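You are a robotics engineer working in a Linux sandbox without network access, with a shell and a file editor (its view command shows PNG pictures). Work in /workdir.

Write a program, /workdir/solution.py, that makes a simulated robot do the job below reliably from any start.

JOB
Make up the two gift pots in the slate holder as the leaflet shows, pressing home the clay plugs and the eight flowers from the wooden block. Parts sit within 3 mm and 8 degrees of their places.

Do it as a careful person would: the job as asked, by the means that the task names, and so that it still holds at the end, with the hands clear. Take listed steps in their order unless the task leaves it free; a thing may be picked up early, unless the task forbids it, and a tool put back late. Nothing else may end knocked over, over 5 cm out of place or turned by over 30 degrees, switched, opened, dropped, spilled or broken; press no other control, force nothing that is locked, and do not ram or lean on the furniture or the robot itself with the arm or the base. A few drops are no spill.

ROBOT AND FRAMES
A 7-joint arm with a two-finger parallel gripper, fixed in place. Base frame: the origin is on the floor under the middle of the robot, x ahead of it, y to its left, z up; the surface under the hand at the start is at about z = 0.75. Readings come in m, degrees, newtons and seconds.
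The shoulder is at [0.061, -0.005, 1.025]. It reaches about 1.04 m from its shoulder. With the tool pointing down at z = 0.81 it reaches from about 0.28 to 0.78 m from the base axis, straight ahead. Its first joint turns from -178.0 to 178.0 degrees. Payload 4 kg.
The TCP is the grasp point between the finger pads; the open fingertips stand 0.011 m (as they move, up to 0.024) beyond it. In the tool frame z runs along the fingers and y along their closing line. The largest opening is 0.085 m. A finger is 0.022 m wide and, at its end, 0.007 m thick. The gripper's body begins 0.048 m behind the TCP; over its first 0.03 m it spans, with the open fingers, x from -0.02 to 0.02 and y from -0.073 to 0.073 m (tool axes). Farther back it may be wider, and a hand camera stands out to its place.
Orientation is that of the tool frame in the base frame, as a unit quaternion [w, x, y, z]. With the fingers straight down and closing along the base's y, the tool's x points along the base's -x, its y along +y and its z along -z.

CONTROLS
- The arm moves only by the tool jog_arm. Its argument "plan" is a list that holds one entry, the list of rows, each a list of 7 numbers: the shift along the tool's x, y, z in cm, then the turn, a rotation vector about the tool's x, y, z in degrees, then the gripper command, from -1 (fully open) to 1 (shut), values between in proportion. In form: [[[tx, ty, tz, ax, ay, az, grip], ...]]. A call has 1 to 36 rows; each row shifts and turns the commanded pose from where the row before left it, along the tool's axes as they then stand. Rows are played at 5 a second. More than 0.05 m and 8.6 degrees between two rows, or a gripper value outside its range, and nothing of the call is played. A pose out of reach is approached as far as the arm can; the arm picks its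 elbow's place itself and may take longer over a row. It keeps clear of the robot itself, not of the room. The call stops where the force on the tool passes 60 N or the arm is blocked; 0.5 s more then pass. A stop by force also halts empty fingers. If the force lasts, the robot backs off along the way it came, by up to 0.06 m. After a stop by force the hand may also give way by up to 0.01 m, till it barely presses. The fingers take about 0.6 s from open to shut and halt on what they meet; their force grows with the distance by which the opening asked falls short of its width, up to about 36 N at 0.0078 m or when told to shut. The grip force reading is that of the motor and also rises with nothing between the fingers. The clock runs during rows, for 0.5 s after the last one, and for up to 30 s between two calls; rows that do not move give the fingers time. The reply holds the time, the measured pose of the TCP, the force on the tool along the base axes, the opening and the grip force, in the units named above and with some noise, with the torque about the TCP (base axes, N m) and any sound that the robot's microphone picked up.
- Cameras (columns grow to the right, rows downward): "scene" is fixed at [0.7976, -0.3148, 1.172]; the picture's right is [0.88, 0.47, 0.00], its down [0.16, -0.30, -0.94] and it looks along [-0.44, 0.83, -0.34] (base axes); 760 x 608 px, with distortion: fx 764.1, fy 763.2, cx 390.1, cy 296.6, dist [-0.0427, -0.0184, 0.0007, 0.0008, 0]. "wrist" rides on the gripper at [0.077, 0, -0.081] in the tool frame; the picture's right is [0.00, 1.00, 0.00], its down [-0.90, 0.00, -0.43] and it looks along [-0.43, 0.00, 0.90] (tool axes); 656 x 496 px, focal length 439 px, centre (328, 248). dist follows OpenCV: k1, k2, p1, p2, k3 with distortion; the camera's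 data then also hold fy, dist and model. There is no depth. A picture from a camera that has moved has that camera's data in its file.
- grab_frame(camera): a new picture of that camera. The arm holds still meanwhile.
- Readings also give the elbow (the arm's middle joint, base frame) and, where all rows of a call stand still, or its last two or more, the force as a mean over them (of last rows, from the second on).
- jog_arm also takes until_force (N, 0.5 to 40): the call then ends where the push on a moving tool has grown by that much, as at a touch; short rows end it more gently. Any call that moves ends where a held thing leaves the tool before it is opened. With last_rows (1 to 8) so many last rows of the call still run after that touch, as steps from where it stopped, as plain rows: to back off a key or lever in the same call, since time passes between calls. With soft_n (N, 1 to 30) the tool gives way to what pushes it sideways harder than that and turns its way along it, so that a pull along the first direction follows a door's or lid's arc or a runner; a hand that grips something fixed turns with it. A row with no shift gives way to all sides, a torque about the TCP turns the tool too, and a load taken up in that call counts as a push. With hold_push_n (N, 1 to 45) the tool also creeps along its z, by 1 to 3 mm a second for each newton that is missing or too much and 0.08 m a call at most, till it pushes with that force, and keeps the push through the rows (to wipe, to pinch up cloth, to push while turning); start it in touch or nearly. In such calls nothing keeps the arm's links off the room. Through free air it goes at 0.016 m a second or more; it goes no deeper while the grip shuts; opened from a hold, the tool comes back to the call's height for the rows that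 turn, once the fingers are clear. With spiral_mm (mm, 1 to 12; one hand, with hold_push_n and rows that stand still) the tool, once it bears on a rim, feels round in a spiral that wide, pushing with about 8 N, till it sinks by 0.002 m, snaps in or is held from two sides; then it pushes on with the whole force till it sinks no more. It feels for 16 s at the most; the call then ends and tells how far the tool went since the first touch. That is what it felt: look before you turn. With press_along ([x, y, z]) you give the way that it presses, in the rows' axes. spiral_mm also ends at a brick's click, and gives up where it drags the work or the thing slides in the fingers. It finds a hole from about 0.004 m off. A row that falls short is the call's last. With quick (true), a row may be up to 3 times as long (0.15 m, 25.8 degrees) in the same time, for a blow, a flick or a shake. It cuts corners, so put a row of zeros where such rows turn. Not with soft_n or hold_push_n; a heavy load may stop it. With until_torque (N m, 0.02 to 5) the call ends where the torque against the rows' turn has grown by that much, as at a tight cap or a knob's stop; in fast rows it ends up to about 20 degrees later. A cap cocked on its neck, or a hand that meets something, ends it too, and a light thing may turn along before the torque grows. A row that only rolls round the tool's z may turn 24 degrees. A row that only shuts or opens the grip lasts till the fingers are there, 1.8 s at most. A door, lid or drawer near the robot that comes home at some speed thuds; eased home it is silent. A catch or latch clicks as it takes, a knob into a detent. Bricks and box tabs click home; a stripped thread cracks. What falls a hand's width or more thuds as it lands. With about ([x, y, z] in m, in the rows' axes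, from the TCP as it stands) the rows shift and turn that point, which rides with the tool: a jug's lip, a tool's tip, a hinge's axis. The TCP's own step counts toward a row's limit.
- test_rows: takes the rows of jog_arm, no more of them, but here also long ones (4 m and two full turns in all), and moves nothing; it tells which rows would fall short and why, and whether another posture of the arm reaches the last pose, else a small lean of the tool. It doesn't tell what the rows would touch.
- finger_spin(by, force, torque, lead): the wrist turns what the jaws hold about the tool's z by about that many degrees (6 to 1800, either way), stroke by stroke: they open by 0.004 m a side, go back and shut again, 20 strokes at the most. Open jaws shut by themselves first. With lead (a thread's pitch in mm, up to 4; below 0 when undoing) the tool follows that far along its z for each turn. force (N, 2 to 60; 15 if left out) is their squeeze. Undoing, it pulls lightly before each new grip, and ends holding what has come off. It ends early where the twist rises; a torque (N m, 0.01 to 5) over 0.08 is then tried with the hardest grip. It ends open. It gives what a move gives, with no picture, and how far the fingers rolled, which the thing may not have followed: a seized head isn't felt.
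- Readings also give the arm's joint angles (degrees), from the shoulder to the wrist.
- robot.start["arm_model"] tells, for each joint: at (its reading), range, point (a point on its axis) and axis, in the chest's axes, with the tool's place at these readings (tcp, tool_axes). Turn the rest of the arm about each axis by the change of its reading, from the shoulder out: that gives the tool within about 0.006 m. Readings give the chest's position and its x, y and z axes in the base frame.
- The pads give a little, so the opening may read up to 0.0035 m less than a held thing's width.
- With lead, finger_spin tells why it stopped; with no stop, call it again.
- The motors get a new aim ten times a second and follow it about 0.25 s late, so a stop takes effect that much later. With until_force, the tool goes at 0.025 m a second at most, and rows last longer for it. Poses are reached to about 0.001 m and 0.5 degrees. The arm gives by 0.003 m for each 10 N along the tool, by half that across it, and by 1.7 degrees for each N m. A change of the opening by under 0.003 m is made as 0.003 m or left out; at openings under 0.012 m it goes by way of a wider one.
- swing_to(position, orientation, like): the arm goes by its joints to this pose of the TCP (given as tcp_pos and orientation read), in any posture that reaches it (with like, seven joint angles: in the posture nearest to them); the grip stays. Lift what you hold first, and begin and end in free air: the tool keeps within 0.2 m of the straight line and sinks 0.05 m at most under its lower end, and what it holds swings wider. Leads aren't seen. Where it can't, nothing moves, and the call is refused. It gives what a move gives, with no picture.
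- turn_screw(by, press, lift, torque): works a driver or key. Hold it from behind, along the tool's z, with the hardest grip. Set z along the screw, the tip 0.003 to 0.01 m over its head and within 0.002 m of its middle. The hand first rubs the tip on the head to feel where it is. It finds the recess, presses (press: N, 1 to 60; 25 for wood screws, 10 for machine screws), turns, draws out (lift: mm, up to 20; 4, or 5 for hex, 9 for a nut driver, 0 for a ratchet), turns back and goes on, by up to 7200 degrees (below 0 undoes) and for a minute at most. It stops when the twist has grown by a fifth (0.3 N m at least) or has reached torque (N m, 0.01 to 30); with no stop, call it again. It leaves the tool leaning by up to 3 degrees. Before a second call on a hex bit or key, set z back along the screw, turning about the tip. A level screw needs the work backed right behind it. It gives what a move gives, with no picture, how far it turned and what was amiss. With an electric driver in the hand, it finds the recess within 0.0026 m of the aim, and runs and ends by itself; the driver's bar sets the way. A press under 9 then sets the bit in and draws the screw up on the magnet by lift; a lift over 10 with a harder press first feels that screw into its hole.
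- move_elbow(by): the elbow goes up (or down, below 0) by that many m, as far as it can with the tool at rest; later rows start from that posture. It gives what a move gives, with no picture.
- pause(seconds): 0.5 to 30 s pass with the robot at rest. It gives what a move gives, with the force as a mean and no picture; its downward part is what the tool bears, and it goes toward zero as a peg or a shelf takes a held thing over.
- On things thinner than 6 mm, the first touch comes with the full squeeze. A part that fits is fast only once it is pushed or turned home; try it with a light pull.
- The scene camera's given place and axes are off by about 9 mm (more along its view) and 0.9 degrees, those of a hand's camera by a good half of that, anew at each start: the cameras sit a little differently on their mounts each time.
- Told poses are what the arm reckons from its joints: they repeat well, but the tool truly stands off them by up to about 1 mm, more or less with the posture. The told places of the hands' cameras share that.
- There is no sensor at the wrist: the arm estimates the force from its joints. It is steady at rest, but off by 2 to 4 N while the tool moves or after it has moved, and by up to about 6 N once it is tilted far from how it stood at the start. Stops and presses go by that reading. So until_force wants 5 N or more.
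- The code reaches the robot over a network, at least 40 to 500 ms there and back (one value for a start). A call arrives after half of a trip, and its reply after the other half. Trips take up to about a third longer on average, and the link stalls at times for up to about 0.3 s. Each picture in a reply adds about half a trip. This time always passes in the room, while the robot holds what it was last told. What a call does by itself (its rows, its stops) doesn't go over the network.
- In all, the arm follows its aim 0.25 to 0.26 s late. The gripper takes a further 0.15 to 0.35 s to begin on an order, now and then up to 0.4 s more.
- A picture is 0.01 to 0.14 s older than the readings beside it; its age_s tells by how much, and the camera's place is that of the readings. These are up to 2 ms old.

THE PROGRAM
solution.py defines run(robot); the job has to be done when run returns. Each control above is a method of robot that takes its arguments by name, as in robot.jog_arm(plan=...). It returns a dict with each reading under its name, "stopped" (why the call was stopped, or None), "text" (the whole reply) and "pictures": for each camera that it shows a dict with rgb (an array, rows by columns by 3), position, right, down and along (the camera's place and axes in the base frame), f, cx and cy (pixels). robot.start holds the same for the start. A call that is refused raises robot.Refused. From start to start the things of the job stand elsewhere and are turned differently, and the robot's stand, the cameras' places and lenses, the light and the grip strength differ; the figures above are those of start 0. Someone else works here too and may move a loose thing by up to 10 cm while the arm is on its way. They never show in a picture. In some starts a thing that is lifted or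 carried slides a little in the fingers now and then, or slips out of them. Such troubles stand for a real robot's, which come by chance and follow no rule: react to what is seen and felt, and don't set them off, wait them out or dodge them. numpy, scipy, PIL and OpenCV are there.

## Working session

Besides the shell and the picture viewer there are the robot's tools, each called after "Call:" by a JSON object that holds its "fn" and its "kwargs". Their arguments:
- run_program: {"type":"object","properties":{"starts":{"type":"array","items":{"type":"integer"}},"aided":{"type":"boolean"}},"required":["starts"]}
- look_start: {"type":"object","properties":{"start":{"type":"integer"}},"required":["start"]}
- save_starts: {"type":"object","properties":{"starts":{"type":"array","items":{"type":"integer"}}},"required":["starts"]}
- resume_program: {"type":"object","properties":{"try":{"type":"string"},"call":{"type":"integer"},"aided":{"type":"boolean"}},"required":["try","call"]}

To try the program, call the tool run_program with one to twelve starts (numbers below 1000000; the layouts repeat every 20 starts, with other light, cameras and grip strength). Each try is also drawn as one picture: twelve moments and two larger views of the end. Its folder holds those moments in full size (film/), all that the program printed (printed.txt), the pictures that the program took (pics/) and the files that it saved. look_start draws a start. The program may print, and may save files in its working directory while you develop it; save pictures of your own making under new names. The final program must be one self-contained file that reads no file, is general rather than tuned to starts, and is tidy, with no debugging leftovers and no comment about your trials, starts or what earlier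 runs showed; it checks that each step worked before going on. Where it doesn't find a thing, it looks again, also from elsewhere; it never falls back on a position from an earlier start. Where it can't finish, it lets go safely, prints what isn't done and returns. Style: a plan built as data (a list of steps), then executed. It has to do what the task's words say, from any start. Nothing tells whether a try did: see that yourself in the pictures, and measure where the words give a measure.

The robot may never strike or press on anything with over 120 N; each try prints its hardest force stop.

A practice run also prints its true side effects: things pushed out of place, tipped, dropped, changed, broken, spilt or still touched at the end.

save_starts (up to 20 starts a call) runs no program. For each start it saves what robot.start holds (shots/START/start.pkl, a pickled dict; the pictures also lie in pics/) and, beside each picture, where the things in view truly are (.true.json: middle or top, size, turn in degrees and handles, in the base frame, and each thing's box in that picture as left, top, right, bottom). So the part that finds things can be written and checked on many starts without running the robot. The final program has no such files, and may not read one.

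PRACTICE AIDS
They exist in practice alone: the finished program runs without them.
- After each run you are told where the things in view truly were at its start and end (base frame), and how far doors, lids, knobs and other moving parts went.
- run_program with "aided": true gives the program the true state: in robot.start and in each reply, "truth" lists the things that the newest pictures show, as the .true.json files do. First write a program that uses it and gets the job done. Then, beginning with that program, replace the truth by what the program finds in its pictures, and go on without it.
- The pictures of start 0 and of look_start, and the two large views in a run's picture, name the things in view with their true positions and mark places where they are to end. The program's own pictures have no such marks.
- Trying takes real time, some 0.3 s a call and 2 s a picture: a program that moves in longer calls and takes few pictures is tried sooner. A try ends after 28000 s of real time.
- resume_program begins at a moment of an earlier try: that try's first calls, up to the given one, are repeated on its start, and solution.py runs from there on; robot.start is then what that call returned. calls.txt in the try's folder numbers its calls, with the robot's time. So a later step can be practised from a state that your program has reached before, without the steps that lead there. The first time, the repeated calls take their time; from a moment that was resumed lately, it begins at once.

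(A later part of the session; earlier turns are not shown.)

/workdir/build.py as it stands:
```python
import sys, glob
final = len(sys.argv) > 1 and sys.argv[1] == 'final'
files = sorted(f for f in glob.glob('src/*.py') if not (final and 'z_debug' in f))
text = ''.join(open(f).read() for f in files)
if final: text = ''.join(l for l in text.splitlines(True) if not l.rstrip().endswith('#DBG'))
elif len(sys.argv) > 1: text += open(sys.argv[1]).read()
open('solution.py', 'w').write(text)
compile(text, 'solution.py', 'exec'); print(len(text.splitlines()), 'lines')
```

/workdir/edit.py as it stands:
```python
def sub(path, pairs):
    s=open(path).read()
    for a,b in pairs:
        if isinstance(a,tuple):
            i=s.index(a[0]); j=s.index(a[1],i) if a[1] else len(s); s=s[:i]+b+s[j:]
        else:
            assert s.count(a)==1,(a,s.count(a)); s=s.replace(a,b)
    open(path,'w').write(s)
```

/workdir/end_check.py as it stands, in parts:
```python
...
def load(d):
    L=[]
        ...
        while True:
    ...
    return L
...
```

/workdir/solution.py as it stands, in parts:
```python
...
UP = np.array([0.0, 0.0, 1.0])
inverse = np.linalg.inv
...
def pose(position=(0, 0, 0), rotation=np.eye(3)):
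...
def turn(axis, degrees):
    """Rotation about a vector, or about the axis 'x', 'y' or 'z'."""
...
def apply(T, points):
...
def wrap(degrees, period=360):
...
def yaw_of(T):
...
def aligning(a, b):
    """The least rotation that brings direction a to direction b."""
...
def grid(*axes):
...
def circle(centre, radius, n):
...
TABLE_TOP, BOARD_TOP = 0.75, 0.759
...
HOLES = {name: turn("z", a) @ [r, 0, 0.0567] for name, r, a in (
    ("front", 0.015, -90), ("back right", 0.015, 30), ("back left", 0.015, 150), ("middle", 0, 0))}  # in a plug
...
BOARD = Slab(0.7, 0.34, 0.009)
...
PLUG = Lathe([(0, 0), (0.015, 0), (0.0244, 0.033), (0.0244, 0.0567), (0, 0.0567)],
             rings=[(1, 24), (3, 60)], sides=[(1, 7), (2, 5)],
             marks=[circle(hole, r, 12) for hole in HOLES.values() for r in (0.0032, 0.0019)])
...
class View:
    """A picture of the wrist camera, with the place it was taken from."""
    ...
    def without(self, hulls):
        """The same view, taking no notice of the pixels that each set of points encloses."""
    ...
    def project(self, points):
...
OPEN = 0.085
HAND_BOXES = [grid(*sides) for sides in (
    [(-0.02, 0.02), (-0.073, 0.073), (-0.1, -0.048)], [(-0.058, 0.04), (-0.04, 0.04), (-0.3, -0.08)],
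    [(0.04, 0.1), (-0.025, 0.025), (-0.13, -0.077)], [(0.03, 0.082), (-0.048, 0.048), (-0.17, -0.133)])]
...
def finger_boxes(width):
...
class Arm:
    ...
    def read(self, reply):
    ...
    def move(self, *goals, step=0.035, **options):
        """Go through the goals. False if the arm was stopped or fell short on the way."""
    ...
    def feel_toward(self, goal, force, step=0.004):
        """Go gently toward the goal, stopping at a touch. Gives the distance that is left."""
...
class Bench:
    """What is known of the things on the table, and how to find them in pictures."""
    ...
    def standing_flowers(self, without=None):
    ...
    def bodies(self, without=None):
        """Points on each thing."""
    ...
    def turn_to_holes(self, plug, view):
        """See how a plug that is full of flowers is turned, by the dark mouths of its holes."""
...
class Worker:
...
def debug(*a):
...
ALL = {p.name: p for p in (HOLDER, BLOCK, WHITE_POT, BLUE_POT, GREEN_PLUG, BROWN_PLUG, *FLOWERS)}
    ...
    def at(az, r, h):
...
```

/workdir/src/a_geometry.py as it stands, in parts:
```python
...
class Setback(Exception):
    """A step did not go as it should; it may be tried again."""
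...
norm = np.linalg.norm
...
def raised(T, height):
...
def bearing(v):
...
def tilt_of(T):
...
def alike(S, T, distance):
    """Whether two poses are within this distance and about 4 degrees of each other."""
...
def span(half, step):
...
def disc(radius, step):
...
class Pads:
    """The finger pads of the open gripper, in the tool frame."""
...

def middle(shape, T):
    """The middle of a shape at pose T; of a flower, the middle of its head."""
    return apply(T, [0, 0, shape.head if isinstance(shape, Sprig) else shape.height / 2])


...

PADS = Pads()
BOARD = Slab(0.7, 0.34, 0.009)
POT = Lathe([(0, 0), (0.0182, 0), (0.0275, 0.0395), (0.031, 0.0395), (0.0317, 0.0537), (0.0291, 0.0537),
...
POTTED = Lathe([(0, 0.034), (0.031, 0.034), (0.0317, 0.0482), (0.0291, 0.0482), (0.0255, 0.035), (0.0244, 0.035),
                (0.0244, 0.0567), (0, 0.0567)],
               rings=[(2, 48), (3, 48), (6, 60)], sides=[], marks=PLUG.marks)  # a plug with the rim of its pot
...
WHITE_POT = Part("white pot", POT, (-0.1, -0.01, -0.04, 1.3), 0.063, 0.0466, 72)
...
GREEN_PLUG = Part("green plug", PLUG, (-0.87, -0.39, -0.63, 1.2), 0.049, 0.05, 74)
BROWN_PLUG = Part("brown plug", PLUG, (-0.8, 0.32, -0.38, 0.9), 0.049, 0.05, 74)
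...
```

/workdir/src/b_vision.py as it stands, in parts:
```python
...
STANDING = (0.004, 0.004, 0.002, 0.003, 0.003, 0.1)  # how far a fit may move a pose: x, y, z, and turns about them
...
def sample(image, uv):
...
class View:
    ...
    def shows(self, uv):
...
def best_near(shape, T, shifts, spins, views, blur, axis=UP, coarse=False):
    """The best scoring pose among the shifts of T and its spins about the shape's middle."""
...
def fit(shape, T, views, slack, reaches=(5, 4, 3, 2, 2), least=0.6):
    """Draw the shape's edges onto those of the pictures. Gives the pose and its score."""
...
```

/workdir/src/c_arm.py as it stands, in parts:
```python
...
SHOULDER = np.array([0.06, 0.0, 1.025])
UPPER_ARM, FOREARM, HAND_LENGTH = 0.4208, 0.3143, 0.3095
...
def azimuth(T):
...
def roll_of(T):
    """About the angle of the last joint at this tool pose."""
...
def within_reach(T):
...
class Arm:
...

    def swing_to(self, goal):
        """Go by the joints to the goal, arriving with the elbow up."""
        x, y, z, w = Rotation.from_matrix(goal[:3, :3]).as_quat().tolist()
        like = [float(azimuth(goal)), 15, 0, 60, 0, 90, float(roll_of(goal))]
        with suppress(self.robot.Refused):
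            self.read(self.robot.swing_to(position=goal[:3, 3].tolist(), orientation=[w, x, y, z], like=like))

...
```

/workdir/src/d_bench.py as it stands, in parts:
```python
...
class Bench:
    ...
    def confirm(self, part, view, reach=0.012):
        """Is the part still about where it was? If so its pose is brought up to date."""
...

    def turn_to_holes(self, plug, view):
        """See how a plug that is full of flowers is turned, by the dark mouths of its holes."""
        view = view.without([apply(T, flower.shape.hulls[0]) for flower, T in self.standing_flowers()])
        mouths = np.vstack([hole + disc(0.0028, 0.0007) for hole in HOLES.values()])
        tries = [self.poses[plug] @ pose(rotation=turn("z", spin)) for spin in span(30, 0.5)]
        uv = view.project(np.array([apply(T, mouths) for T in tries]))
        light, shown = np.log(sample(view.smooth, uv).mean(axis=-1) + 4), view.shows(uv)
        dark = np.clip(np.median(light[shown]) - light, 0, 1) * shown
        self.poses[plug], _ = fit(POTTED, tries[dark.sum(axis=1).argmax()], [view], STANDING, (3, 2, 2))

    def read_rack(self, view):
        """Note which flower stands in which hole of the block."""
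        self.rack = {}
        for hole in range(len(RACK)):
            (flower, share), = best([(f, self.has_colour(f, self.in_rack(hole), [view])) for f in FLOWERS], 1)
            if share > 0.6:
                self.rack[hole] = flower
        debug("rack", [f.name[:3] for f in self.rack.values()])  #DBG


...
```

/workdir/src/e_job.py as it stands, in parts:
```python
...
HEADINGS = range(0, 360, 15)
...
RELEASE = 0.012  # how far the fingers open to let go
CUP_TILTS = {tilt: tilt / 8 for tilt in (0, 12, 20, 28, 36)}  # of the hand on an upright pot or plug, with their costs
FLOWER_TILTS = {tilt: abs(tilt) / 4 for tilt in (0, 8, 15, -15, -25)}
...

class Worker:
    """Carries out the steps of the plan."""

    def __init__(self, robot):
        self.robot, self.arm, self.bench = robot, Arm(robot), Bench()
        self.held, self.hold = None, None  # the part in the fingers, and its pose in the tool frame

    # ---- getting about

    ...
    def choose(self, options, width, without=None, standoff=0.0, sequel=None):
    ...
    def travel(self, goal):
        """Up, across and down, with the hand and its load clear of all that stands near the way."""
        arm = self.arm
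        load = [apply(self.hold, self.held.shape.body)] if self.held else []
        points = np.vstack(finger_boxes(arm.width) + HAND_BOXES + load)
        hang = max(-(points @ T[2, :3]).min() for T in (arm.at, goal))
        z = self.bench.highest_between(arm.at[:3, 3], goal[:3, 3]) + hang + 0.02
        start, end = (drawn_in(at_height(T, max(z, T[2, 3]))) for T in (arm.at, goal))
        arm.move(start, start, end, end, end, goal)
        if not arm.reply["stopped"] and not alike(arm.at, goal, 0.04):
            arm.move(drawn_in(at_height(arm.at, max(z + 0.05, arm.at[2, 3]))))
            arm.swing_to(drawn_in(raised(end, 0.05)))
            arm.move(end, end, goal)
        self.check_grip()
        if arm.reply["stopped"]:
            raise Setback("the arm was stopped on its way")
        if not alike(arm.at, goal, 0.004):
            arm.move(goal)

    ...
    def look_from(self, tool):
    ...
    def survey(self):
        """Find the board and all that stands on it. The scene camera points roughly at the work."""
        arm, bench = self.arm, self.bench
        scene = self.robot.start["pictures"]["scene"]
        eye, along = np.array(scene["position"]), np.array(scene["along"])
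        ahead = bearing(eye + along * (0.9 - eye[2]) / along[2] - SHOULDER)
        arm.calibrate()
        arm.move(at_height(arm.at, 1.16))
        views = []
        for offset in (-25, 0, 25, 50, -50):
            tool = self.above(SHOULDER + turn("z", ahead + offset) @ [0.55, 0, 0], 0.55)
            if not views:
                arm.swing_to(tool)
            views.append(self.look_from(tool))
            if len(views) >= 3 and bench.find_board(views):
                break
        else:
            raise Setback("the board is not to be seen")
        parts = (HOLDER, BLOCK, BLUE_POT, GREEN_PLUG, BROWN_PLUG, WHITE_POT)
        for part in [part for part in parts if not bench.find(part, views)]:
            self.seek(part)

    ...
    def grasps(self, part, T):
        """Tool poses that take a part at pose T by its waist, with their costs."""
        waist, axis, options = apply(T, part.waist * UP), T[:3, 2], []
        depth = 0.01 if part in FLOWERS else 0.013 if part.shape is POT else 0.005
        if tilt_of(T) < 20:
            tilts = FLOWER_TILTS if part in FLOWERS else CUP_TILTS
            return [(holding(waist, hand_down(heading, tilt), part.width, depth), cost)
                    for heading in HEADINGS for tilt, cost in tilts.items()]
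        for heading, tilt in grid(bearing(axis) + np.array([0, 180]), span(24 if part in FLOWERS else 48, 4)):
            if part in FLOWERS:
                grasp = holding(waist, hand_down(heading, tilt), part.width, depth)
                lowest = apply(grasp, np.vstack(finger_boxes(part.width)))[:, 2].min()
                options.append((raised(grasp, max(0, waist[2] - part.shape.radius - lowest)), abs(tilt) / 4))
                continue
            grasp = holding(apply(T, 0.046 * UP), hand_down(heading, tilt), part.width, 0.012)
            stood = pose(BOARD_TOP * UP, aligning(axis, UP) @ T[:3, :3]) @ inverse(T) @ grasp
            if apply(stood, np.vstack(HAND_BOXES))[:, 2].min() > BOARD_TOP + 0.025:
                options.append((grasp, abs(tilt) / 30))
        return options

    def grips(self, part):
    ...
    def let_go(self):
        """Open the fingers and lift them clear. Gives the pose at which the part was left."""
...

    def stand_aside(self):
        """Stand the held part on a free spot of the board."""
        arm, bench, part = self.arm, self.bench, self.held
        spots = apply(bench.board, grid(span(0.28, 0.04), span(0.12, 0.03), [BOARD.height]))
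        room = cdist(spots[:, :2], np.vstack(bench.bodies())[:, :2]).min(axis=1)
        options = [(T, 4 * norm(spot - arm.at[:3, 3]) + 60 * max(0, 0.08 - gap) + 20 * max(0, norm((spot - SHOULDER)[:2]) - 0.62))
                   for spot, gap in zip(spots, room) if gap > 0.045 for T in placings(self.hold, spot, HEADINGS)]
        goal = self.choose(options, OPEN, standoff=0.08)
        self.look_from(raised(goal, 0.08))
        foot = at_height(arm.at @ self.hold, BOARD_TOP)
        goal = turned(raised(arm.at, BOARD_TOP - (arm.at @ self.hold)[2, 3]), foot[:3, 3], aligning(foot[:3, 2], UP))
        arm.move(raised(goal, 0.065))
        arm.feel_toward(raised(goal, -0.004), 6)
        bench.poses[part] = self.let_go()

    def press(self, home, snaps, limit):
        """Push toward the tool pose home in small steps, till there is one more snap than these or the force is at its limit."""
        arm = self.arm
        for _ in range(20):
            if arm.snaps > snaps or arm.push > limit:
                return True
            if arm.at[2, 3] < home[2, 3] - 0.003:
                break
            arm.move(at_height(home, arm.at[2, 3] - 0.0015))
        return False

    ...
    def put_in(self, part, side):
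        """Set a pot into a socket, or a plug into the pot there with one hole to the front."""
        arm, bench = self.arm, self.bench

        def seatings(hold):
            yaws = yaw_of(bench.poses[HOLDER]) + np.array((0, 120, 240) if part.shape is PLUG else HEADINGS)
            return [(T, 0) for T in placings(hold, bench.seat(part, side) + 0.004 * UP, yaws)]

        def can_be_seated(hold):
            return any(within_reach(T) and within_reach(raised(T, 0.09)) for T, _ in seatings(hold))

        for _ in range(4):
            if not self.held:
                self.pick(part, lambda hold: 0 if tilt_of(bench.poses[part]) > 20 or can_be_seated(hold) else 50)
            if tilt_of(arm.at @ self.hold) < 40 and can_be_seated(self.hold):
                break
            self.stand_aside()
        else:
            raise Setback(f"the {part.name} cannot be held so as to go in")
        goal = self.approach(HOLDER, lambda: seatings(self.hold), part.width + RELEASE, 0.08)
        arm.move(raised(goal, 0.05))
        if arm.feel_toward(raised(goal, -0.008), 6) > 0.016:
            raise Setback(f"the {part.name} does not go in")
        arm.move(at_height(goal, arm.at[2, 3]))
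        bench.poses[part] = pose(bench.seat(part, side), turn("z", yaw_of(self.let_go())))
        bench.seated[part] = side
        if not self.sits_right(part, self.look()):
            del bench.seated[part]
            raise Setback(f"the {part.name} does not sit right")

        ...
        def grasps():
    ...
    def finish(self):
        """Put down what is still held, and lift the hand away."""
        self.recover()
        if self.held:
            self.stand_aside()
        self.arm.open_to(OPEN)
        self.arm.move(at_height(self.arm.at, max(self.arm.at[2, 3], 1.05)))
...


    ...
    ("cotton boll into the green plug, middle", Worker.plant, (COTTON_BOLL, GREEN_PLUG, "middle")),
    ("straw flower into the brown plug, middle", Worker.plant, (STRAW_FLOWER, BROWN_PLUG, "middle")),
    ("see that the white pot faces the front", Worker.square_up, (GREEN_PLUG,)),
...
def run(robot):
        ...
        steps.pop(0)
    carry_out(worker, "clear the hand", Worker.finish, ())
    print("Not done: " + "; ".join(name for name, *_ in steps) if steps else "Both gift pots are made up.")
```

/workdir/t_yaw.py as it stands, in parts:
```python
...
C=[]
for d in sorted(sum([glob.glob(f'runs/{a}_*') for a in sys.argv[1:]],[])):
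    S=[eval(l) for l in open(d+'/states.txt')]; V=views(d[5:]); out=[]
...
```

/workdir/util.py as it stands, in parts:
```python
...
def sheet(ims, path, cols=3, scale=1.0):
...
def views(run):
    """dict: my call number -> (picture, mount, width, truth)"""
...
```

Call:
{"fn": "resume_program", "kwargs": {"try": "030_start109", "call": 6}}

```text
start 109: the program ran to its end; ended at 55 s after 15 calls; force stops 0; side effects: none; picture: runs/031_start109/film.png
truly, at the start (base frame, m): slate pot holder middle [0.255, 0.55, 0.774], turned -45.0 degrees; white gift pot middle [0.026, 0.618, 0.786], turned -4.0 degrees; blue gift pot middle [0.187, 0.738, 0.786], turned 38.0 degrees; green clay plug middle [0.109, 0.498, 0.788], turned -42.0 degrees; wired bunny tail middle [0.329, 0.313, 0.801], turned -45.0 degrees; wired bunny tail middle [0.407, 0.306, 0.801], turned -45.0 degrees; wired bunny tail middle [0.4, 0.383, 0.801], turned -45.0 degrees; wired cotton boll middle [0.477, 0.375, 0.815], turned -45.0 degrees; brown clay plug middle [0.214, 0.445, 0.788], turned 65.0 degrees; wired statice sprig middle [0.371, 0.27, 0.798], turned -45.0 degrees; wired statice sprig middle [0.364, 0.348, 0.798], turned -45.0 degrees; wired statice sprig middle [0.442, 0.341, 0.798], turned -45.0 degrees; wired straw flower middle [0.433, 0.419, 0.814], turned -45.0 degrees; grey project board middle [0.226, 0.522, 0.754], turned -45.0 degrees
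truly, at the end (base frame, m): slate pot holder middle [0.255, 0.55, 0.774], turned -45.0 degrees; white gift pot middle [0.026, 0.618, 0.786], turned -4.0 degrees; blue gift pot middle [0.187, 0.738, 0.786], turned 38.0 degrees; green clay plug middle [0.109, 0.498, 0.788], turned -42.0 degrees; wired bunny tail middle [0.329, 0.313, 0.801], turned -45.0 degrees; wired bunny tail middle [0.407, 0.306, 0.801], turned -45.0 degrees; wired bunny tail middle [0.4, 0.383, 0.801], turned -45.0 degrees; wired cotton boll middle [0.477, 0.375, 0.815], turned -45.0 degrees; brown clay plug middle [0.214, 0.445, 0.788], turned 65.0 degrees; wired statice sprig middle [0.371, 0.27, 0.798], turned -45.0 degrees; wired statice sprig middle [0.364, 0.348, 0.798], turned -45.0 degrees; wired statice sprig middle [0.442, 0.341, 0.798], turned -45.0 degrees; wired straw flower middle [0.433, 0.419, 0.814], turned -45.0 degrees
start [0.259 0.475 1.202] [62.4, 10.3, -2.9, 71.7, -3.7, 73.4, 10.6] [0.1, 0.064, 1.4391] None []
same [0.031 0.514 1.204] [60.3, 14.5, -46.8, 70.7, 16.8, 74.7, -15.1] [0.116, 0.084, 1.4329] None []
swing [0.031 0.514 1.204] [60.3, 14.5, -46.8, 70.7, 16.8, 74.7, -15.1] [0.116, 0.084, 1.4329] None []
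swing43 [0.437 0.35  1.204] [48.1, 9.8, 8.0, 72.2, -3.5, 73.2, 4.7] [0.1119, 0.05, 1.439] None []
r.6 h.5 68 [0.275 0.523 1.152] [64.3, 16.9, -1.4, 72.1, -3.9, 66.4, 10.5] [0.1181, 0.108, 1.4271] None []
r.6 h.5 93 [0.029 0.564 1.153] [86.4, 17.0, -11.0, 72.5, 6.6, 65.7, -8.0] [0.073, 0.1208, 1.4281] None []
r.6 h.5 118 [-0.204  0.499  1.153] [87.4, 22.4, -47.3, 71.3, 21.5, 68.6, -12.5] [0.0739, 0.155, 1.416] None []
r.6 h.5 93 [0.029 0.565 1.152] [69.5, 20.4, -37.3, 71.5, 18.7, 67.8, -15.7] [0.116, 0.1321, 1.4199] None []
r.6 h.5 68 [0.267 0.526 1.152] [52.8, 18.9, -26.8, 71.7, 15.9, 67.5, -19.3] [0.146, 0.1032, 1.424] None []
r.6 h.5 43 [0.473 0.383 1.156] [29.0, 17.6, -19.7, 71.7, 7.6, 66.7, -3.0] [0.1722, 0.056, 1.426] None []
r.6 h.5 0 [ 0.624 -0.     1.153] [-1.0, 16.7, -1.0, 72.2, 0.2, 66.3, 0.0] [0.1811, -0.0069, 1.4279] None []
r.6 h.5 -30 [ 0.549 -0.282  1.152] [-22.2, 16.4, 11.5, 73.1, -4.9, 65.8, 3.7] [0.169, -0.05, 1.4281] None []
swing43 [0.401 0.316 1.053] [45.5, 5.2, 3.8, 105.4, -2.2, 44.2, 4.6] [0.091, 0.024, 1.444] None []
r.5 h.4 68 [0.239 0.43  1.054] [55.8, 6.1, -9.4, 104.2, -4.7, 45.5, 12.5] [0.089, 0.033, 1.4432] None []
r.5 h.4 93 [0.034 0.464 1.053] [73.8, 6.5, -22.7, 104.4, 6.9, 44.8, -9.7] [0.078, 0.0421, 1.443] None []
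r.5 h.4 118 [-0.157  0.41   1.052] [57.8, 17.8, -74.7, 104.0, 28.1, 48.4, -22.5] [0.1341, 0.099, 1.427] None []
[-0.0, -0.0001, 1.0248]
[[1.0, 0.0, 0.0], [0.0, 1.0, 0.0], [0.0, 0.0, 1.0]]
{'at': [79.85, 13.15, -32.91, 87.62, 7.18, 81.32, 66.83], 'range': [[-175.0, 175.0], [-126.0, 126.0], [-175.0, 175.0], [2.0, 145.0], [-175.0, 175.0], [-117.0, 117.0], [-175.0, 175.0]], 'point': [[0.06, 0.0, -0.1284], [0.0653, -0.0009, 0.0], [0.08, 0.045, 0.2049], [0.0826, 0.0898, 0.4105], [-0.0043, 0.2769, 0.3799], [-0.0457, 0.3731, 0.364], [-0.0459, 0.3731, 0.1965]], 'axis': [[0.0, 0.0, 1.0], [-0.9843, 0.1763, 0.0], [-0.0401, -0.224, -0.9738], [-0.9196, -0.3729, 0.1236], [0.3888, -0.909, 0.1505], [-0.9194, -0.3933, 0.0], [0.0002, -0.0005, 1.0]], 'slides': [False, False, False, False, False, False, False], 'tcp': [-0.0459, 0.3732, 0.0545], 'tool_axes': [[-1.0, 0.0003, 0.0002], [0.0003, 1.0, 0.0005], [-0.0002, 0.0005, -1.0]]}
```

```bash
cd /workdir && python3 build.py && cat > t_yaw4.py <<'E'
import sys,re,glob,time
from solution import *
import solution
solution.debug=lambda *a:None
from util import views,sheet
def cases(runs):
  for d in sorted(sum([glob.glob(f'runs/{a}*') for a in runs],[])):
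    S=[eval(l) for l in open(d+'/states.txt')]; V=views(d[5:]); txt=open(d+'/debug.txt').read()
    for m in re.finditer(r'(\d+) fit (green|brown) plug \[(.*?)\] yaw (\S+).*\n\d+ skew',txt):
        n=int(m.group(1)); plug=ALL[m.group(2)+' plug']; s=[s for s in S if s['call']<n][-1]
        p,mount,w,tr=V[n]; view=View(p,mount); view=view.without([apply(view.tool,b) for b in finger_boxes(w)])
        t=[t for t in tr if t['name'].startswith(plug.name[:5]+' clay')][0]
        b=Bench(); b.board=np.array(s['board']); b.grey=np.array(s['grey']); b.poses={ALL[p]:np.array(T) for p,T in s['poses'].items()}; b.seated={ALL[p]:x for p,x in s['seated'].items()}
        b.planted={(ALL[p],h):ALL[f] for (p,h),f in s['planted'].items()}
        b.poses[plug]=pose(np.array(m.group(3).split(),float)-PLUG.height/2*UP,turn('z',float(m.group(4))))
        yield d,n,b,plug,view,t
if __name__=='__main__':
  ims=[]
  for d,n,b,plug,view,t in cases(['030_start109']):
    b.turn_to_holes(plug,view); print(n,wrap(yaw_of(b.poses[plug])-t['yaw'],120))
    c=view.project(apply(b.poses[plug],0.07*UP)).astype(int); x0,y0=max(0,c[0]-70),max(0,c[1]-80)
    raw=cv2.resize(np.clip(view.rgb[y0:y0+140,x0:x0+140]*2,0,255).astype(np.uint8),None,fx=3,fy=3,interpolation=cv2.INTER_CUBIC); im=raw.copy()
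    for u in view.project(apply(b.poses[plug],np.vstack([circle(h,0.0032,16)[:,:3] for h in HOLES.values()]))): cv2.circle(im,tuple(((u-[x0,y0]+0.5)*3).astype(int)),1,(255,0,0),-1)
    for f,T in b.standing_flowers(): cv2.polylines(im,[cv2.convexHull(((view.project(apply(T,f.shape.hulls[0]))-[x0,y0]+.5)*3).astype(np.int32))],True,(0,255,255))
    ims.append(im)
  sheet(ims[:3],'v/a.png',3)
E
python3 t_yaw4.py
```

```text
1471 lines
327 6.808640513002587
337 -0.3096106166449246
347 1.6841259257923085
351 0.019103238595178595
```

View /workdir/v/a.png

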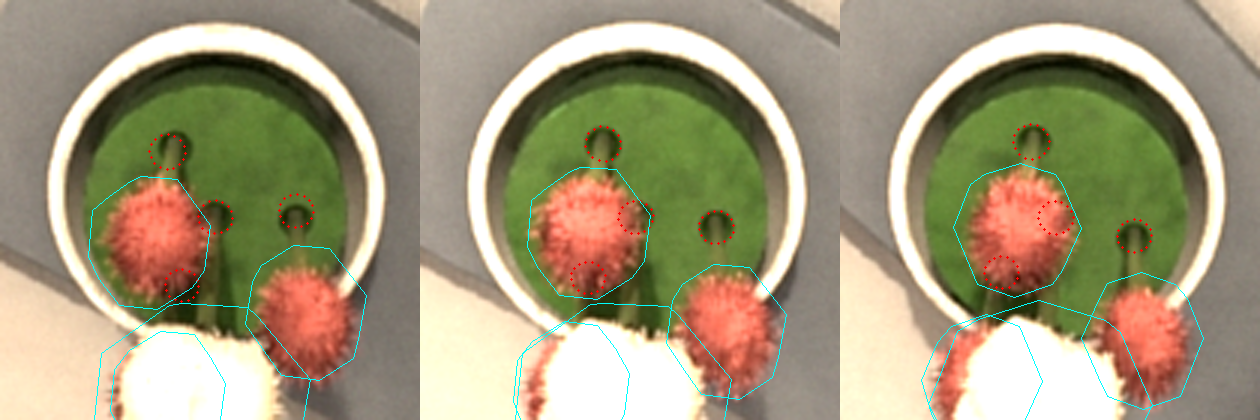

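```bash
cd /workdir && cat > t_yaw5.py <<'E'
from t_yaw4 import *
C=[(b,plug,view,t) for d,n,b,plug,view,t in cases(['030'])]
for d in sorted(sum([glob.glob(f'runs/{a}_*') for a in ('023','025','026')],[])):
    S=[eval(l) for l in open(d+'/states.txt')]; V=views(d[5:])
    for step,plug in (('straw flower into the brown plug, middle',GREEN_PLUG),('clear the hand',BROWN_PLUG)):
        s=[s for s in S if s['step']==step]
        if not s or (plug.name,'middle') not in s[0]['planted']: continue
        s=s[0]; n=max(k for k in V if k<=s['call']); p,mount,w,tr=V[n]; view=View(p,mount); view=view.without([apply(view.tool,b) for b in finger_boxes(w)])
        b=Bench(); b.board=np.array(s['board']); b.grey=np.array(s['grey']); b.poses={ALL[p]:np.array(T) for p,T in s['poses'].items()}; b.seated={ALL[p]:x for p,x in s['seated'].items()}
        b.planted={(ALL[p],h):ALL[f] for (p,h),f in s['planted'].items()}; b.confirm(plug,view)
        C.append((b,plug,view,[t for t in tr if t['name'].startswith(plug.name[:5]+' clay')][0]))
def ring(r): return np.vstack([circle(h,r,24)[:,:3] for h in HOLES.values()])
def est(T,view,ri,ro,cap):
    tries=[T@pose(rotation=turn('z',a)) for a in span(30,0.5)]
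    (a,sa),(c,sc)=[(np.log(sample(view.smooth,uv).mean(-1)+4),view.shows(uv)) for uv in (view.project(np.array([apply(S,ring(r)) for S in tries])) for r in (ri,ro))]
    return tries[(np.clip(c-a,-cap,cap)*(sa&sc)).sum(1).argmax()]
class Rings:
    height=PLUG.height
    def edges(s,eye): return np.vstack([circle(h,0.0032,24) for h in HOLES.values()])
for name,f in [('ann %s %s %s'%k,lambda T,v,k=k:est(T,v,*k)) for k in ((0.0025,0.004,0.5),(0.0026,0.0038,0.3),(0.0024,0.0042,1))]+[('edge',lambda T,v:best_near(Rings(),T,disc(0,1),span(30,0.5),[v],1)[0])]:
  for off in (0,7.3):
    E=[];F=[]
    for b,plug,view,t in C:
        T0=b.poses[plug]; b.poses[plug]=T0@pose(rotation=turn('z',off))
        v=view.without([apply(T, fl.shape.hulls[0]) for fl, T in b.standing_flowers()]); T=f(b.poses[plug],v); b.poses[plug]=T0
        E.append(wrap(yaw_of(T)-t['yaw'],120)); F.append(wrap(yaw_of(fit(POTTED,T,[v],STANDING,(3,2,2))[0])-t['yaw'],120))
    print(name,off,len(E),'raw sd %.2f max %.1f | fit sd %.2f max %.1f'%(np.std(E),np.abs(E).max(),np.std(F),np.abs(F).max()))
E
python3 t_yaw5.py
```

```text
ann 0.0025 0.004 0.5 0 40 raw sd 0.68 max 1.8 | fit sd 0.54 max 1.4
ann 0.0025 0.004 0.5 7.3 40 raw sd 0.64 max 1.5 | fit sd 0.49 max 1.3
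ann 0.0026 0.0038 0.3 0 40 raw sd 1.07 max 2.1 | fit sd 0.53 max 1.4
ann 0.0026 0.0038 0.3 7.3 40 raw sd 0.98 max 2.4 | fit sd 0.61 max 2.6
ann 0.0024 0.0042 1 0 40 raw sd 0.43 max 1.5 | fit sd 0.55 max 1.4
ann 0.0024 0.0042 1 7.3 40 raw sd 0.56 max 1.5 | fit sd 0.58 max 1.6
edge 0 40 raw sd 0.54 max 1.2 | fit sd 0.57 max 1.4
edge 7.3 40 raw sd 0.50 max 1.1 | fit sd 0.64 max 2.6
```

```bash
cd /workdir && cat > e.py <<'E'
from edit import sub
sub('src/a_geometry.py', [
("def middle(shape, T):", '''class Mouths:
    """The rims of a plug's holes."""

    height = 0

    def edges(self, eye):
        return np.vstack([circle(hole, 0.0032, 24) for hole in HOLES.values()])


def middle(shape, T):'''),
("PADS = Pads()\n", "PADS, MOUTHS = Pads(), Mouths()\n"),
])
sub('src/d_bench.py', [
(("    def turn_to_holes(self", "    def read_rack"), '''    def turn_to_holes(self, plug, view):
        """See how a plug that is full of flowers is turned, by the holes that show past their heads."""
        view = view.without([apply(T, flower.shape.hulls[0]) for flower, T in self.standing_flowers()])
        self.poses[plug], _ = best_near(MOUTHS, self.poses[plug], disc(0, 1), span(30, 0.5), [view], 1)

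'''),
])
sub('src/e_job.py', [
('''            if not views:
                arm.swing_to(tool)
''', '''            arm.swing_to(tool)
'''),
('''        if not arm.reply["stopped"] and not alike(arm.at, goal, 0.04):''', '''        if not arm.met_something() and not alike(arm.at, goal, 0.04):'''),
('''        if arm.reply["stopped"]:
            raise Setback("the arm was stopped on its way")''', '''        if arm.met_something():
            raise Setback("the arm was stopped on its way")'''),
])
sub('src/c_arm.py', [
("    def swing_to(self, goal):", '''    def met_something(self):
        """Whether the last move was stopped, other than by the arm's keeping clear of the robot."""
        return bool(self.reply["stopped"]) and "robot's body" not in self.reply["stopped"]

    def swing_to(self, goal):'''),
])
E
python3 e.py; python3 build.py; cat > t_ly.py <<'E'
from solution import *
import solution
solution.debug=lambda *a:None
S=[eval(l) for l in open('runs/030_start101/states.txt')][-1]
T=np.array(S['poses']['white pot']); print(T, 'axis bearing',bearing(T[:3,2]),'az',azimuth(T))
w=Worker.__new__(Worker)
for G,c in w.grasps(WHITE_POT,T):
    wr=apply(G,[0,0,-HAND_LENGTH])-SHOULDER; d=norm(wr)
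    wr2=wr+0.07*UP
    print(np.round(G[:3,3],3),'lean %.0f roll %.0f d %.3f d2 %.3f'%(180-tilt_of(G),roll_of(G),d,norm(wr2)),within_reach(G),within_reach(raised(G,0.07)))
E
python3 t_ly.py; grep -l "Z-2\|T72" /dev/null; for d in runs/0{11,19,25,30}_*; do grep -H -m1 "fit .*\(pot\|plug\).* tilt 7" $d/debug.txt; done | cut -c1-120
```

```text
1478 lines
[[-0.2124 -0.7071 -0.6744  0.0251]
 [ 0.2125 -0.7071  0.6744  0.647 ]
 [-0.9538 -0.      0.3005  0.7648]
 [ 0.      0.      0.      1.    ]] axis bearing 134.99876585160663 az 93.08996604443165
[-0.008  0.68   0.785] lean 24 roll -141 d 0.786 d2 0.793 False False
[-0.008  0.68   0.784] lean 28 roll -141 d 0.802 d2 0.808 False False
[-0.008  0.68   0.784] lean 32 roll -141 d 0.818 d2 0.823 False False
[-0.009  0.681  0.784] lean 36 roll -141 d 0.833 d2 0.837 False False
[-0.009  0.681  0.784] lean 40 roll -141 d 0.848 d2 0.851 False False
[-0.009  0.681  0.783] lean 44 roll -141 d 0.862 d2 0.864 False False
[-0.009  0.681  0.783] lean 48 roll -141 d 0.876 d2 0.876 False False
[-0.009  0.681  0.783] lean 48 roll 39 d 0.876 d2 0.876 False False
[-0.009  0.681  0.783] lean 44 roll 39 d 0.862 d2 0.864 False False
[-0.009  0.681  0.784] lean 40 roll 39 d 0.848 d2 0.851 False False
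[-0.009  0.681  0.784] lean 36 roll 39 d 0.833 d2 0.837 False False
[-0.008  0.68   0.784] lean 32 roll 39 d 0.818 d2 0.823 False False
[-0.008  0.68   0.784] lean 28 roll 39 d 0.802 d2 0.808 False False
[-0.008  0.68   0.785] lean 24 roll 39 d 0.786 d2 0.793 False False
[-0.008  0.68   0.785] lean 20 roll 39 d 0.769 d2 0.777 False False
[-0.007  0.679  0.785] lean 16 roll 39 d 0.753 d2 0.761 False False
[-0.007  0.679  0.785] lean 12 roll 39 d 0.736 d2 0.745 False False
[-0.007  0.679  0.785] lean 8 roll 39 d 0.719 d2 0.729 True False
runs/011_start60/debug.txt:14 fit white pot [0.1221 0.6328 0.7749] yaw 134.0 tilt 72.0 score 0.756 err [0.1 -1.2 -1.1] 7
runs/011_start61/debug.txt:14 fit white pot [0.0078 0.6623 0.7747] yaw 134.1 tilt 71.8 score 0.745 err [-0.2 0.3 -1.3] -
runs/011_start65/debug.txt:14 fit white pot [0.4555 0.4034 0.775 ] yaw 89.3 tilt 71.6 score 0.779 err [-0.5 -0.6 -1] 29.
runs/019_start72/debug.txt:14 fit white pot [0.03   0.6566 0.7748] yaw 138.4 tilt 71.8 score 0.829 err [-0 -0.4 -1.2] -7
runs/019_start75/debug.txt:14 fit white pot [0.5268 0.3922 0.7746] yaw 87.6 tilt 71.9 score 0.804 err [0.8 -0.8 -1.4] -2
runs/019_start80/debug.txt:14 fit white pot [0.1229 0.6333 0.7748] yaw 133.7 tilt 71.9 score 0.714 err [0.9 -0.7 -1.2] 6
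runs/025_start81/debug.txt:19 fit white pot [0.0081 0.6626 0.7748] yaw 134.1 tilt 72.1 score 0.762 err [0.1 0.6 -1.2] -7
runs/025_start85/debug.txt:19 fit white pot [0.4568 0.4035 0.7747] yaw 89.3 tilt 71.7 score 0.801 err [0.8 -0.5 -1.3] 29
runs/030_start100/debug.txt:20 fit white pot [0.1237 0.6331 0.7754] yaw 134.1 tilt 71.9 score 0.762 err [1.7 -0.9 -0.6] 
runs/030_start105/debug.txt:20 fit white pot [0.4571 0.4032 0.7751] yaw 89.6 tilt 71.8 score 0.784 err [1.1 -0.8 -0.9] 2
```

```bash
cd /workdir && for r in 025_start81 030_start100 019_start72; do echo $r; awk '/===== white pot/{f=1} /===== blue pot/{f=0} f' runs/$r/debug.txt | grep "choose\|fit\|hold" | cut -c1-150 | head -9; done; python3 - <<'E'
import json,glob
for s in range(20):
    T={}
    for c in ('scene','wrist'):
        for t in json.load(open(f'/workdir/shots/{s}/pics/000_{c}.true.json'))['things']: T[t['name']]=t
    print(s,[(n[:11],t['centre'][:2],t['yaw'],t.get('tilt')) for n,t in T.items() if t.get('tilt',0)>30 and 'leaf' not in n])
E
```

```text
025_start81
17 choose [-0.0044  0.677   0.7884] roll 38.7 lean 4 gap 0 cost 30.5
19 fit white pot [0.0081 0.6626 0.7748] yaw 134.1 tilt 72.1 score 0.762 err [0.1 0.6 -1.2] -7.94 72
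23 choose [0.0877 0.5837 0.8088] roll 17.8 lean 64.2 gap 0.0322 cost 0.736
25 fit white pot [0.086  0.5911 0.8648] yaw 104.6 tilt 1.5 score 0.729 err [0 1.1 -0.2] 22.6 1
25 hold white pot [-42.5 -1.6 27.6] change [-0.5 -1.3 -0] 1.47 truth in hand [-18.1 0.1 15.7] mine [-18.4 -0.7 15.8] tilt 1
30 choose [0.0868 0.5904 0.8115] roll 2.6 lean 0.000115 gap 0.058 cost 0.0873
32 fit white pot [0.0869 0.5906 0.7851] yaw 104.7 tilt 0.2 score 0.927 err [-0.1 0.6 -0.9] 22.7 0
36 choose [0.3163 0.4147 0.824 ] roll 3.12 lean 0.356 gap 0.0205 cost 0.0162
38 fit white pot [0.316  0.4138 0.8779] yaw 75.5 tilt 0.4 score 0.697 err [0 0.8 -1.1] 22.5 0
030_start100
18 choose [0.1102 0.6484 0.7872] roll 48.7 lean 8 gap 0 cost 30.7
20 fit white pot [0.1237 0.6331 0.7754] yaw 134.1 tilt 71.9 score 0.762 err [1.7 -0.9 -0.6] 7.12 72
24 choose [0.1939 0.5373 0.8088] roll -15.9 lean 64.2 gap 0.0221 cost 0.979
26 fit white pot [0.1974 0.5431 0.8671] yaw 60.0 tilt 0.3 score 0.851 err [0.4 0.1 0.1] -22 1
26 hold white pot [-41.3 -0.3 26.8] change [0.7 -0.5 -0.8] 0.561 truth in hand [-16.9 0.4 15.2] mine [-17.1 -0.1 15.3] tilt 1
31 choose [0.1973 0.5443 0.8107] roll -0.847 lean 0.000115 gap 0.045 cost 0.0774
33 fit white pot [0.1974 0.5425 0.7856] yaw 60.5 tilt 0.1 score 0.896 err [1.4 -0.5 -0.4] -22.5 0
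37 choose [0.503  0.445  0.8243] roll -6.26 lean 0.378 gap 0.021 cost 0.0596
39 fit white pot [0.5045 0.4442 0.8777] yaw 24.4 tilt 0.3 score 0.699 err [0.5 0.2 -0.3] -22.6 0
019_start72
12 choose [0.0155 0.6715 0.7868] roll 45 lean 8 gap 0
14 fit white pot [0.03   0.6566 0.7748] yaw 138.4 tilt 71.8 score 0.829 err [-0 -0.4 -1.2] -7.59 72
18 choose [0.0651 0.519  0.8074] roll -29.3 lean 63.8 gap 0.0234
20 fit white pot [0.0675 0.5232 0.8647] yaw 60.1 tilt 2.8 score 0.749 err [0.5 0.2 -1.3] 22.1 0
20 hold white pot [-41.8 -1.4 26.1] change [-0.9 -1.6 -0.6] 2.98 truth in hand [-16.4 -0.1 13.8] mine [-17.4 -0.3 14.9] tilt 0
25 choose [0.0668 0.5237 0.811 ] roll -29.3 lean 0.000115 gap 0.0434
27 fit white pot [0.0683 0.5211 0.7852] yaw 60.0 tilt 0.2 score 0.884 err [0.3 0.1 -0.8] 23 0
31 choose [0.3288 0.4281 0.8229] roll -16.3 lean 0.199 gap 0.0224
33 fit white pot [0.329  0.4275 0.878 ] yaw 41.4 tilt 0.3 score 0.736 err [1 -0.5 -1] 22.4 0
0 [('white gift ', [0.123, 0.634], -173.0, 72)]
1 [('white gift ', [0.008, 0.662], -158.0, 72)]
2 []
3 []
4 []
5 [('white gift ', [0.456, 0.404], 180.0, 72), ('brown clay ', [0.365, 0.412], -108.0, 74)]
6 []
7 []
8 []
9 []
10 []
11 []
12 [('white gift ', [0.03, 0.657], -154.0, 72)]
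13 []
14 []
15 [('white gift ', [0.526, 0.393], 111.0, 72)]
16 []
17 []
18 []
19 []
```

```bash
cd /workdir && cat > e.py <<'E'
from edit import sub
sub('src/e_job.py', [
("for tilt in (0, 12, 20, 28, 36)}", "for tilt in (0, 12, 20, 28, 36, 44, 52)}"),
('''class Worker:''', '''def can_stand(hold):
    """Whether a part, held like this, can be stood up with the hand clear of the board."""
    return apply(inverse(hold), np.vstack(HAND_BOXES))[:, 2].min() > 0.025


class Worker:'''),
(("            stood = pose(BOARD_TOP", "        return options\n"), '''            options.append((grasp, abs(tilt) / 30 + (0 if can_stand(inverse(grasp) @ T) else 15)))
'''),
(("    def stand_aside(self):", "    def press(self"), '''    def set_aside(self):
        """Put the held part on a free spot of the board: upright if the hand can do that, else lying as it is."""
        arm, bench, part, upright = self.arm, self.bench, self.held, can_stand(self.hold)

        def over_origin():
            R = (arm.at @ self.hold)[:3, :3]
            R = aligning(R[:, 2], UP) @ R if upright else R
            body = part.shape.body @ R.T
            return pose(-np.r_[body[:, :2].mean(axis=0), body[:, 2].min()], R) @ inverse(self.hold)

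        spots = apply(bench.board, grid(span(0.28, 0.04), span(0.12, 0.03), [BOARD.height]))
        room = cdist(spots[:, :2], np.vstack(bench.bodies())[:, :2]).min(axis=1)
        out = norm((spots - SHOULDER)[:, :2], axis=1)
        costs = 4 * norm(spots - arm.at[:3, 3], axis=1) + 60 * np.maximum(0, 0.08 - room) + 20 * np.maximum(0, out - 0.55)
        turns = [pose(rotation=turn("z", heading)) @ over_origin() for heading in HEADINGS]
        options = [(pose(spot) @ T, cost) for spot, cost in zip(spots[room > 0.045], costs[room > 0.045]) for T in turns]
        self.look_from(raised(self.choose(options, OPEN, standoff=0.08), 0.08))
        goal = pose([*middle(part.shape, arm.at @ self.hold)[:2], BOARD_TOP]) @ over_origin()
        arm.move(raised(goal, 0.065))
        arm.feel_toward(raised(goal, -0.004), 6)
        bench.poses[part] = self.let_go()

'''),
('''                break
            self.stand_aside()''', '''                break
            self.set_aside()'''),
('''        if self.held:
            self.stand_aside()''', '''        if self.held:
            self.set_aside()'''),
])
E
python3 e.py; python3 build.py; grep -n "stand_aside\|placings" solution.py
```

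```text
1488 lines
841:def placings(hold, foot, yaws):
1155:            return [(T, 0) for T in placings(hold, bench.seat(part, side) + 0.004 * UP, yaws)]
```

Call:
{"fn": "run_program", "kwargs": {"starts": [101,109], "aided": true}}

```text
start 101: the program ran to its end; ended at 647 s after 356 calls; force stops 0; side effects: none; picture: runs/032_start101/film.png
truly, at the start (base frame, m): slate pot holder middle [0.316, 0.362, 0.774], turned -89.0 degrees; white gift pot middle [0.008, 0.662, 0.776], turned -158.0 degrees; blue gift pot middle [0.245, 0.734, 0.786], turned 124.0 degrees; green clay plug middle [0.382, 0.615, 0.788], turned 64.0 degrees; wired bunny tail middle [0.458, 0.255, 0.801], turned -43.0 degrees; wired bunny tail middle [0.536, 0.25, 0.801], turned -43.0 degrees; wired bunny tail middle [0.527, 0.328, 0.801], turned -43.0 degrees; wired cotton boll middle [0.603, 0.322, 0.815], turned -43.0 degrees; brown clay plug middle [0.165, 0.684, 0.788], turned 134.0 degrees; wired statice sprig middle [0.502, 0.214, 0.798], turned -43.0 degrees; wired statice sprig middle [0.493, 0.291, 0.798], turned -43.0 degrees; wired statice sprig middle [0.571, 0.286, 0.798], turned -43.0 degrees; wired straw flower middle [0.56, 0.364, 0.814], turned -44.0 degrees; grey project board middle [0.35, 0.461, 0.754], turned -43.0 degrees; flower block middle [0.531, 0.289, 0.771], turned -43.0 degrees
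truly, at the end (base frame, m): slate pot holder middle [0.316, 0.362, 0.774], turned -89.0 degrees; white gift pot middle [0.315, 0.415, 0.796], turned 112.0 degrees; blue gift pot middle [0.316, 0.309, 0.796], turned 96.0 degrees; green clay plug middle [0.315, 0.415, 0.802], turned 30.0 degrees; wired bunny tail middle [0.323, 0.402, 0.854], turned 57.0 degrees; wired bunny tail middle [0.3, 0.415, 0.854], turned -10.0 degrees; wired bunny tail middle [0.323, 0.428, 0.854], turned -41.0 degrees; wired cotton boll middle [0.315, 0.415, 0.869], turned -28.0 degrees; brown clay plug middle [0.316, 0.309, 0.802], turned 152.0 degrees; wired statice sprig middle [0.302, 0.305, 0.851], turned -96.0 degrees; wired statice sprig middle [0.323, 0.323, 0.851], turned 11.0 degrees; wired statice sprig middle [0.323, 0.297, 0.851], turned -26.0 degrees; wired straw flower middle [0.316, 0.309, 0.868], turned -24.0 degrees; grey project board middle [0.35, 0.461, 0.754], turned -43.0 degrees; flower block middle [0.531, 0.289, 0.771], turned -44.0 degrees
Both gift pots are made up.

start 109: the program ran to its end; ended at 536 s after 309 calls; force stops 0; side effects: none; picture: runs/032_start109/film.png
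truly, at the start (base frame, m): slate pot holder middle [0.255, 0.55, 0.774], turned -45.0 degrees; white gift pot middle [0.026, 0.618, 0.786], turned -4.0 degrees; blue gift pot middle [0.187, 0.738, 0.786], turned 38.0 degrees; green clay plug middle [0.109, 0.498, 0.788], turned -42.0 degrees; wired bunny tail middle [0.329, 0.313, 0.801], turned -45.0 degrees; wired bunny tail middle [0.407, 0.306, 0.801], turned -45.0 degrees; wired bunny tail middle [0.4, 0.383, 0.801], turned -45.0 degrees; wired cotton boll middle [0.477, 0.375, 0.815], turned -45.0 degrees; brown clay plug middle [0.214, 0.445, 0.788], turned 65.0 degrees; wired statice sprig middle [0.371, 0.27, 0.798], turned -45.0 degrees; wired statice sprig middle [0.364, 0.348, 0.798], turned -45.0 degrees; wired statice sprig middle [0.442, 0.341, 0.798], turned -45.0 degrees; wired straw flower middle [0.433, 0.419, 0.814], turned -45.0 degrees; grey project board middle [0.226, 0.522, 0.754], turned -45.0 degrees
truly, at the end (base frame, m): slate pot holder middle [0.255, 0.55, 0.774], turned -45.0 degrees; white gift pot middle [0.219, 0.588, 0.796], turned -23.0 degrees; blue gift pot middle [0.293, 0.514, 0.796], turned 21.0 degrees; green clay plug middle [0.219, 0.588, 0.802], turned -48.0 degrees; wired bunny tail middle [0.233, 0.583, 0.854], turned -108.0 degrees; wired bunny tail middle [0.208, 0.578, 0.854], turned -19.0 degrees; wired bunny tail middle [0.216, 0.603, 0.854], turned -16.0 degrees; wired cotton boll middle [0.219, 0.588, 0.869], turned 51.0 degrees; brown clay plug middle [0.293, 0.514, 0.802], turned 72.0 degrees; wired statice sprig middle [0.289, 0.528, 0.851], turned 6.0 degrees; wired statice sprig middle [0.307, 0.509, 0.851], turned -128.0 degrees; wired statice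 sprig middle [0.282, 0.504, 0.851], turned -23.0 degrees; wired straw flower middle [0.293, 0.514, 0.868], turned -34.0 degrees; grey project board middle [0.226, 0.522, 0.754], turned -45.0 degrees; gift pot pair leaflet middle [0.47, 0.682, 0.883], turned -45.0 degrees; flower block middle [0.402, 0.345, 0.771], turned -45.0 degrees
Both gift pots are made up.
```

```bash
cd /workdir && ls && wc -l src/*.py solution.py && python3 end_check.py 032
```

```text
build.py
collect.py
drift.py
e.py
edit.py
end_check.py
exp.py
final_check.py
h.py
hook_drop.py
lib.py
mkexp.py
old
pics
runs
shots
slides.py
solution.py
src
start0
t_bias.py
t_board.py
t_col.py
t_conf.py
t_drag.py
t_find.py
t_hand.py
t_hold.py
t_label.py
t_lie.py
t_lief.py
t_ly.py
t_mask.py
t_slide.py
t_slide2.py
t_slide3.py
t_tip.py
t_yaw.py
t_yaw2.py
t_yaw3.py
t_yaw4.py
t_yaw5.py
t_z.py
util.py
v
   280 src/a_geometry.py
   174 src/b_vision.py
   160 src/c_arm.py
   210 src/d_bench.py
   614 src/e_job.py
    50 src/z_debug.py
  1488 solution.py
  2976 total
032_start101 whi 1.0 | blu 1.4 | gre 1.0 -1° | bro 1.4 +1° | bun 1.3 | bun 0.9 | bun 1.1 | sta 4.7 T8 | sta 1.6 | sta 1.2 | cot 1.0 | str 1.4
032_start109 whi 1.5 | blu 1.5 | gre 1.5 -3° | bro 1.5 -3° | bun 1.9 | bun 0.3 | bun 2.4 | sta 1.6 | sta 0.8 | sta 1.1 | cot 1.5 | str 1.5
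```

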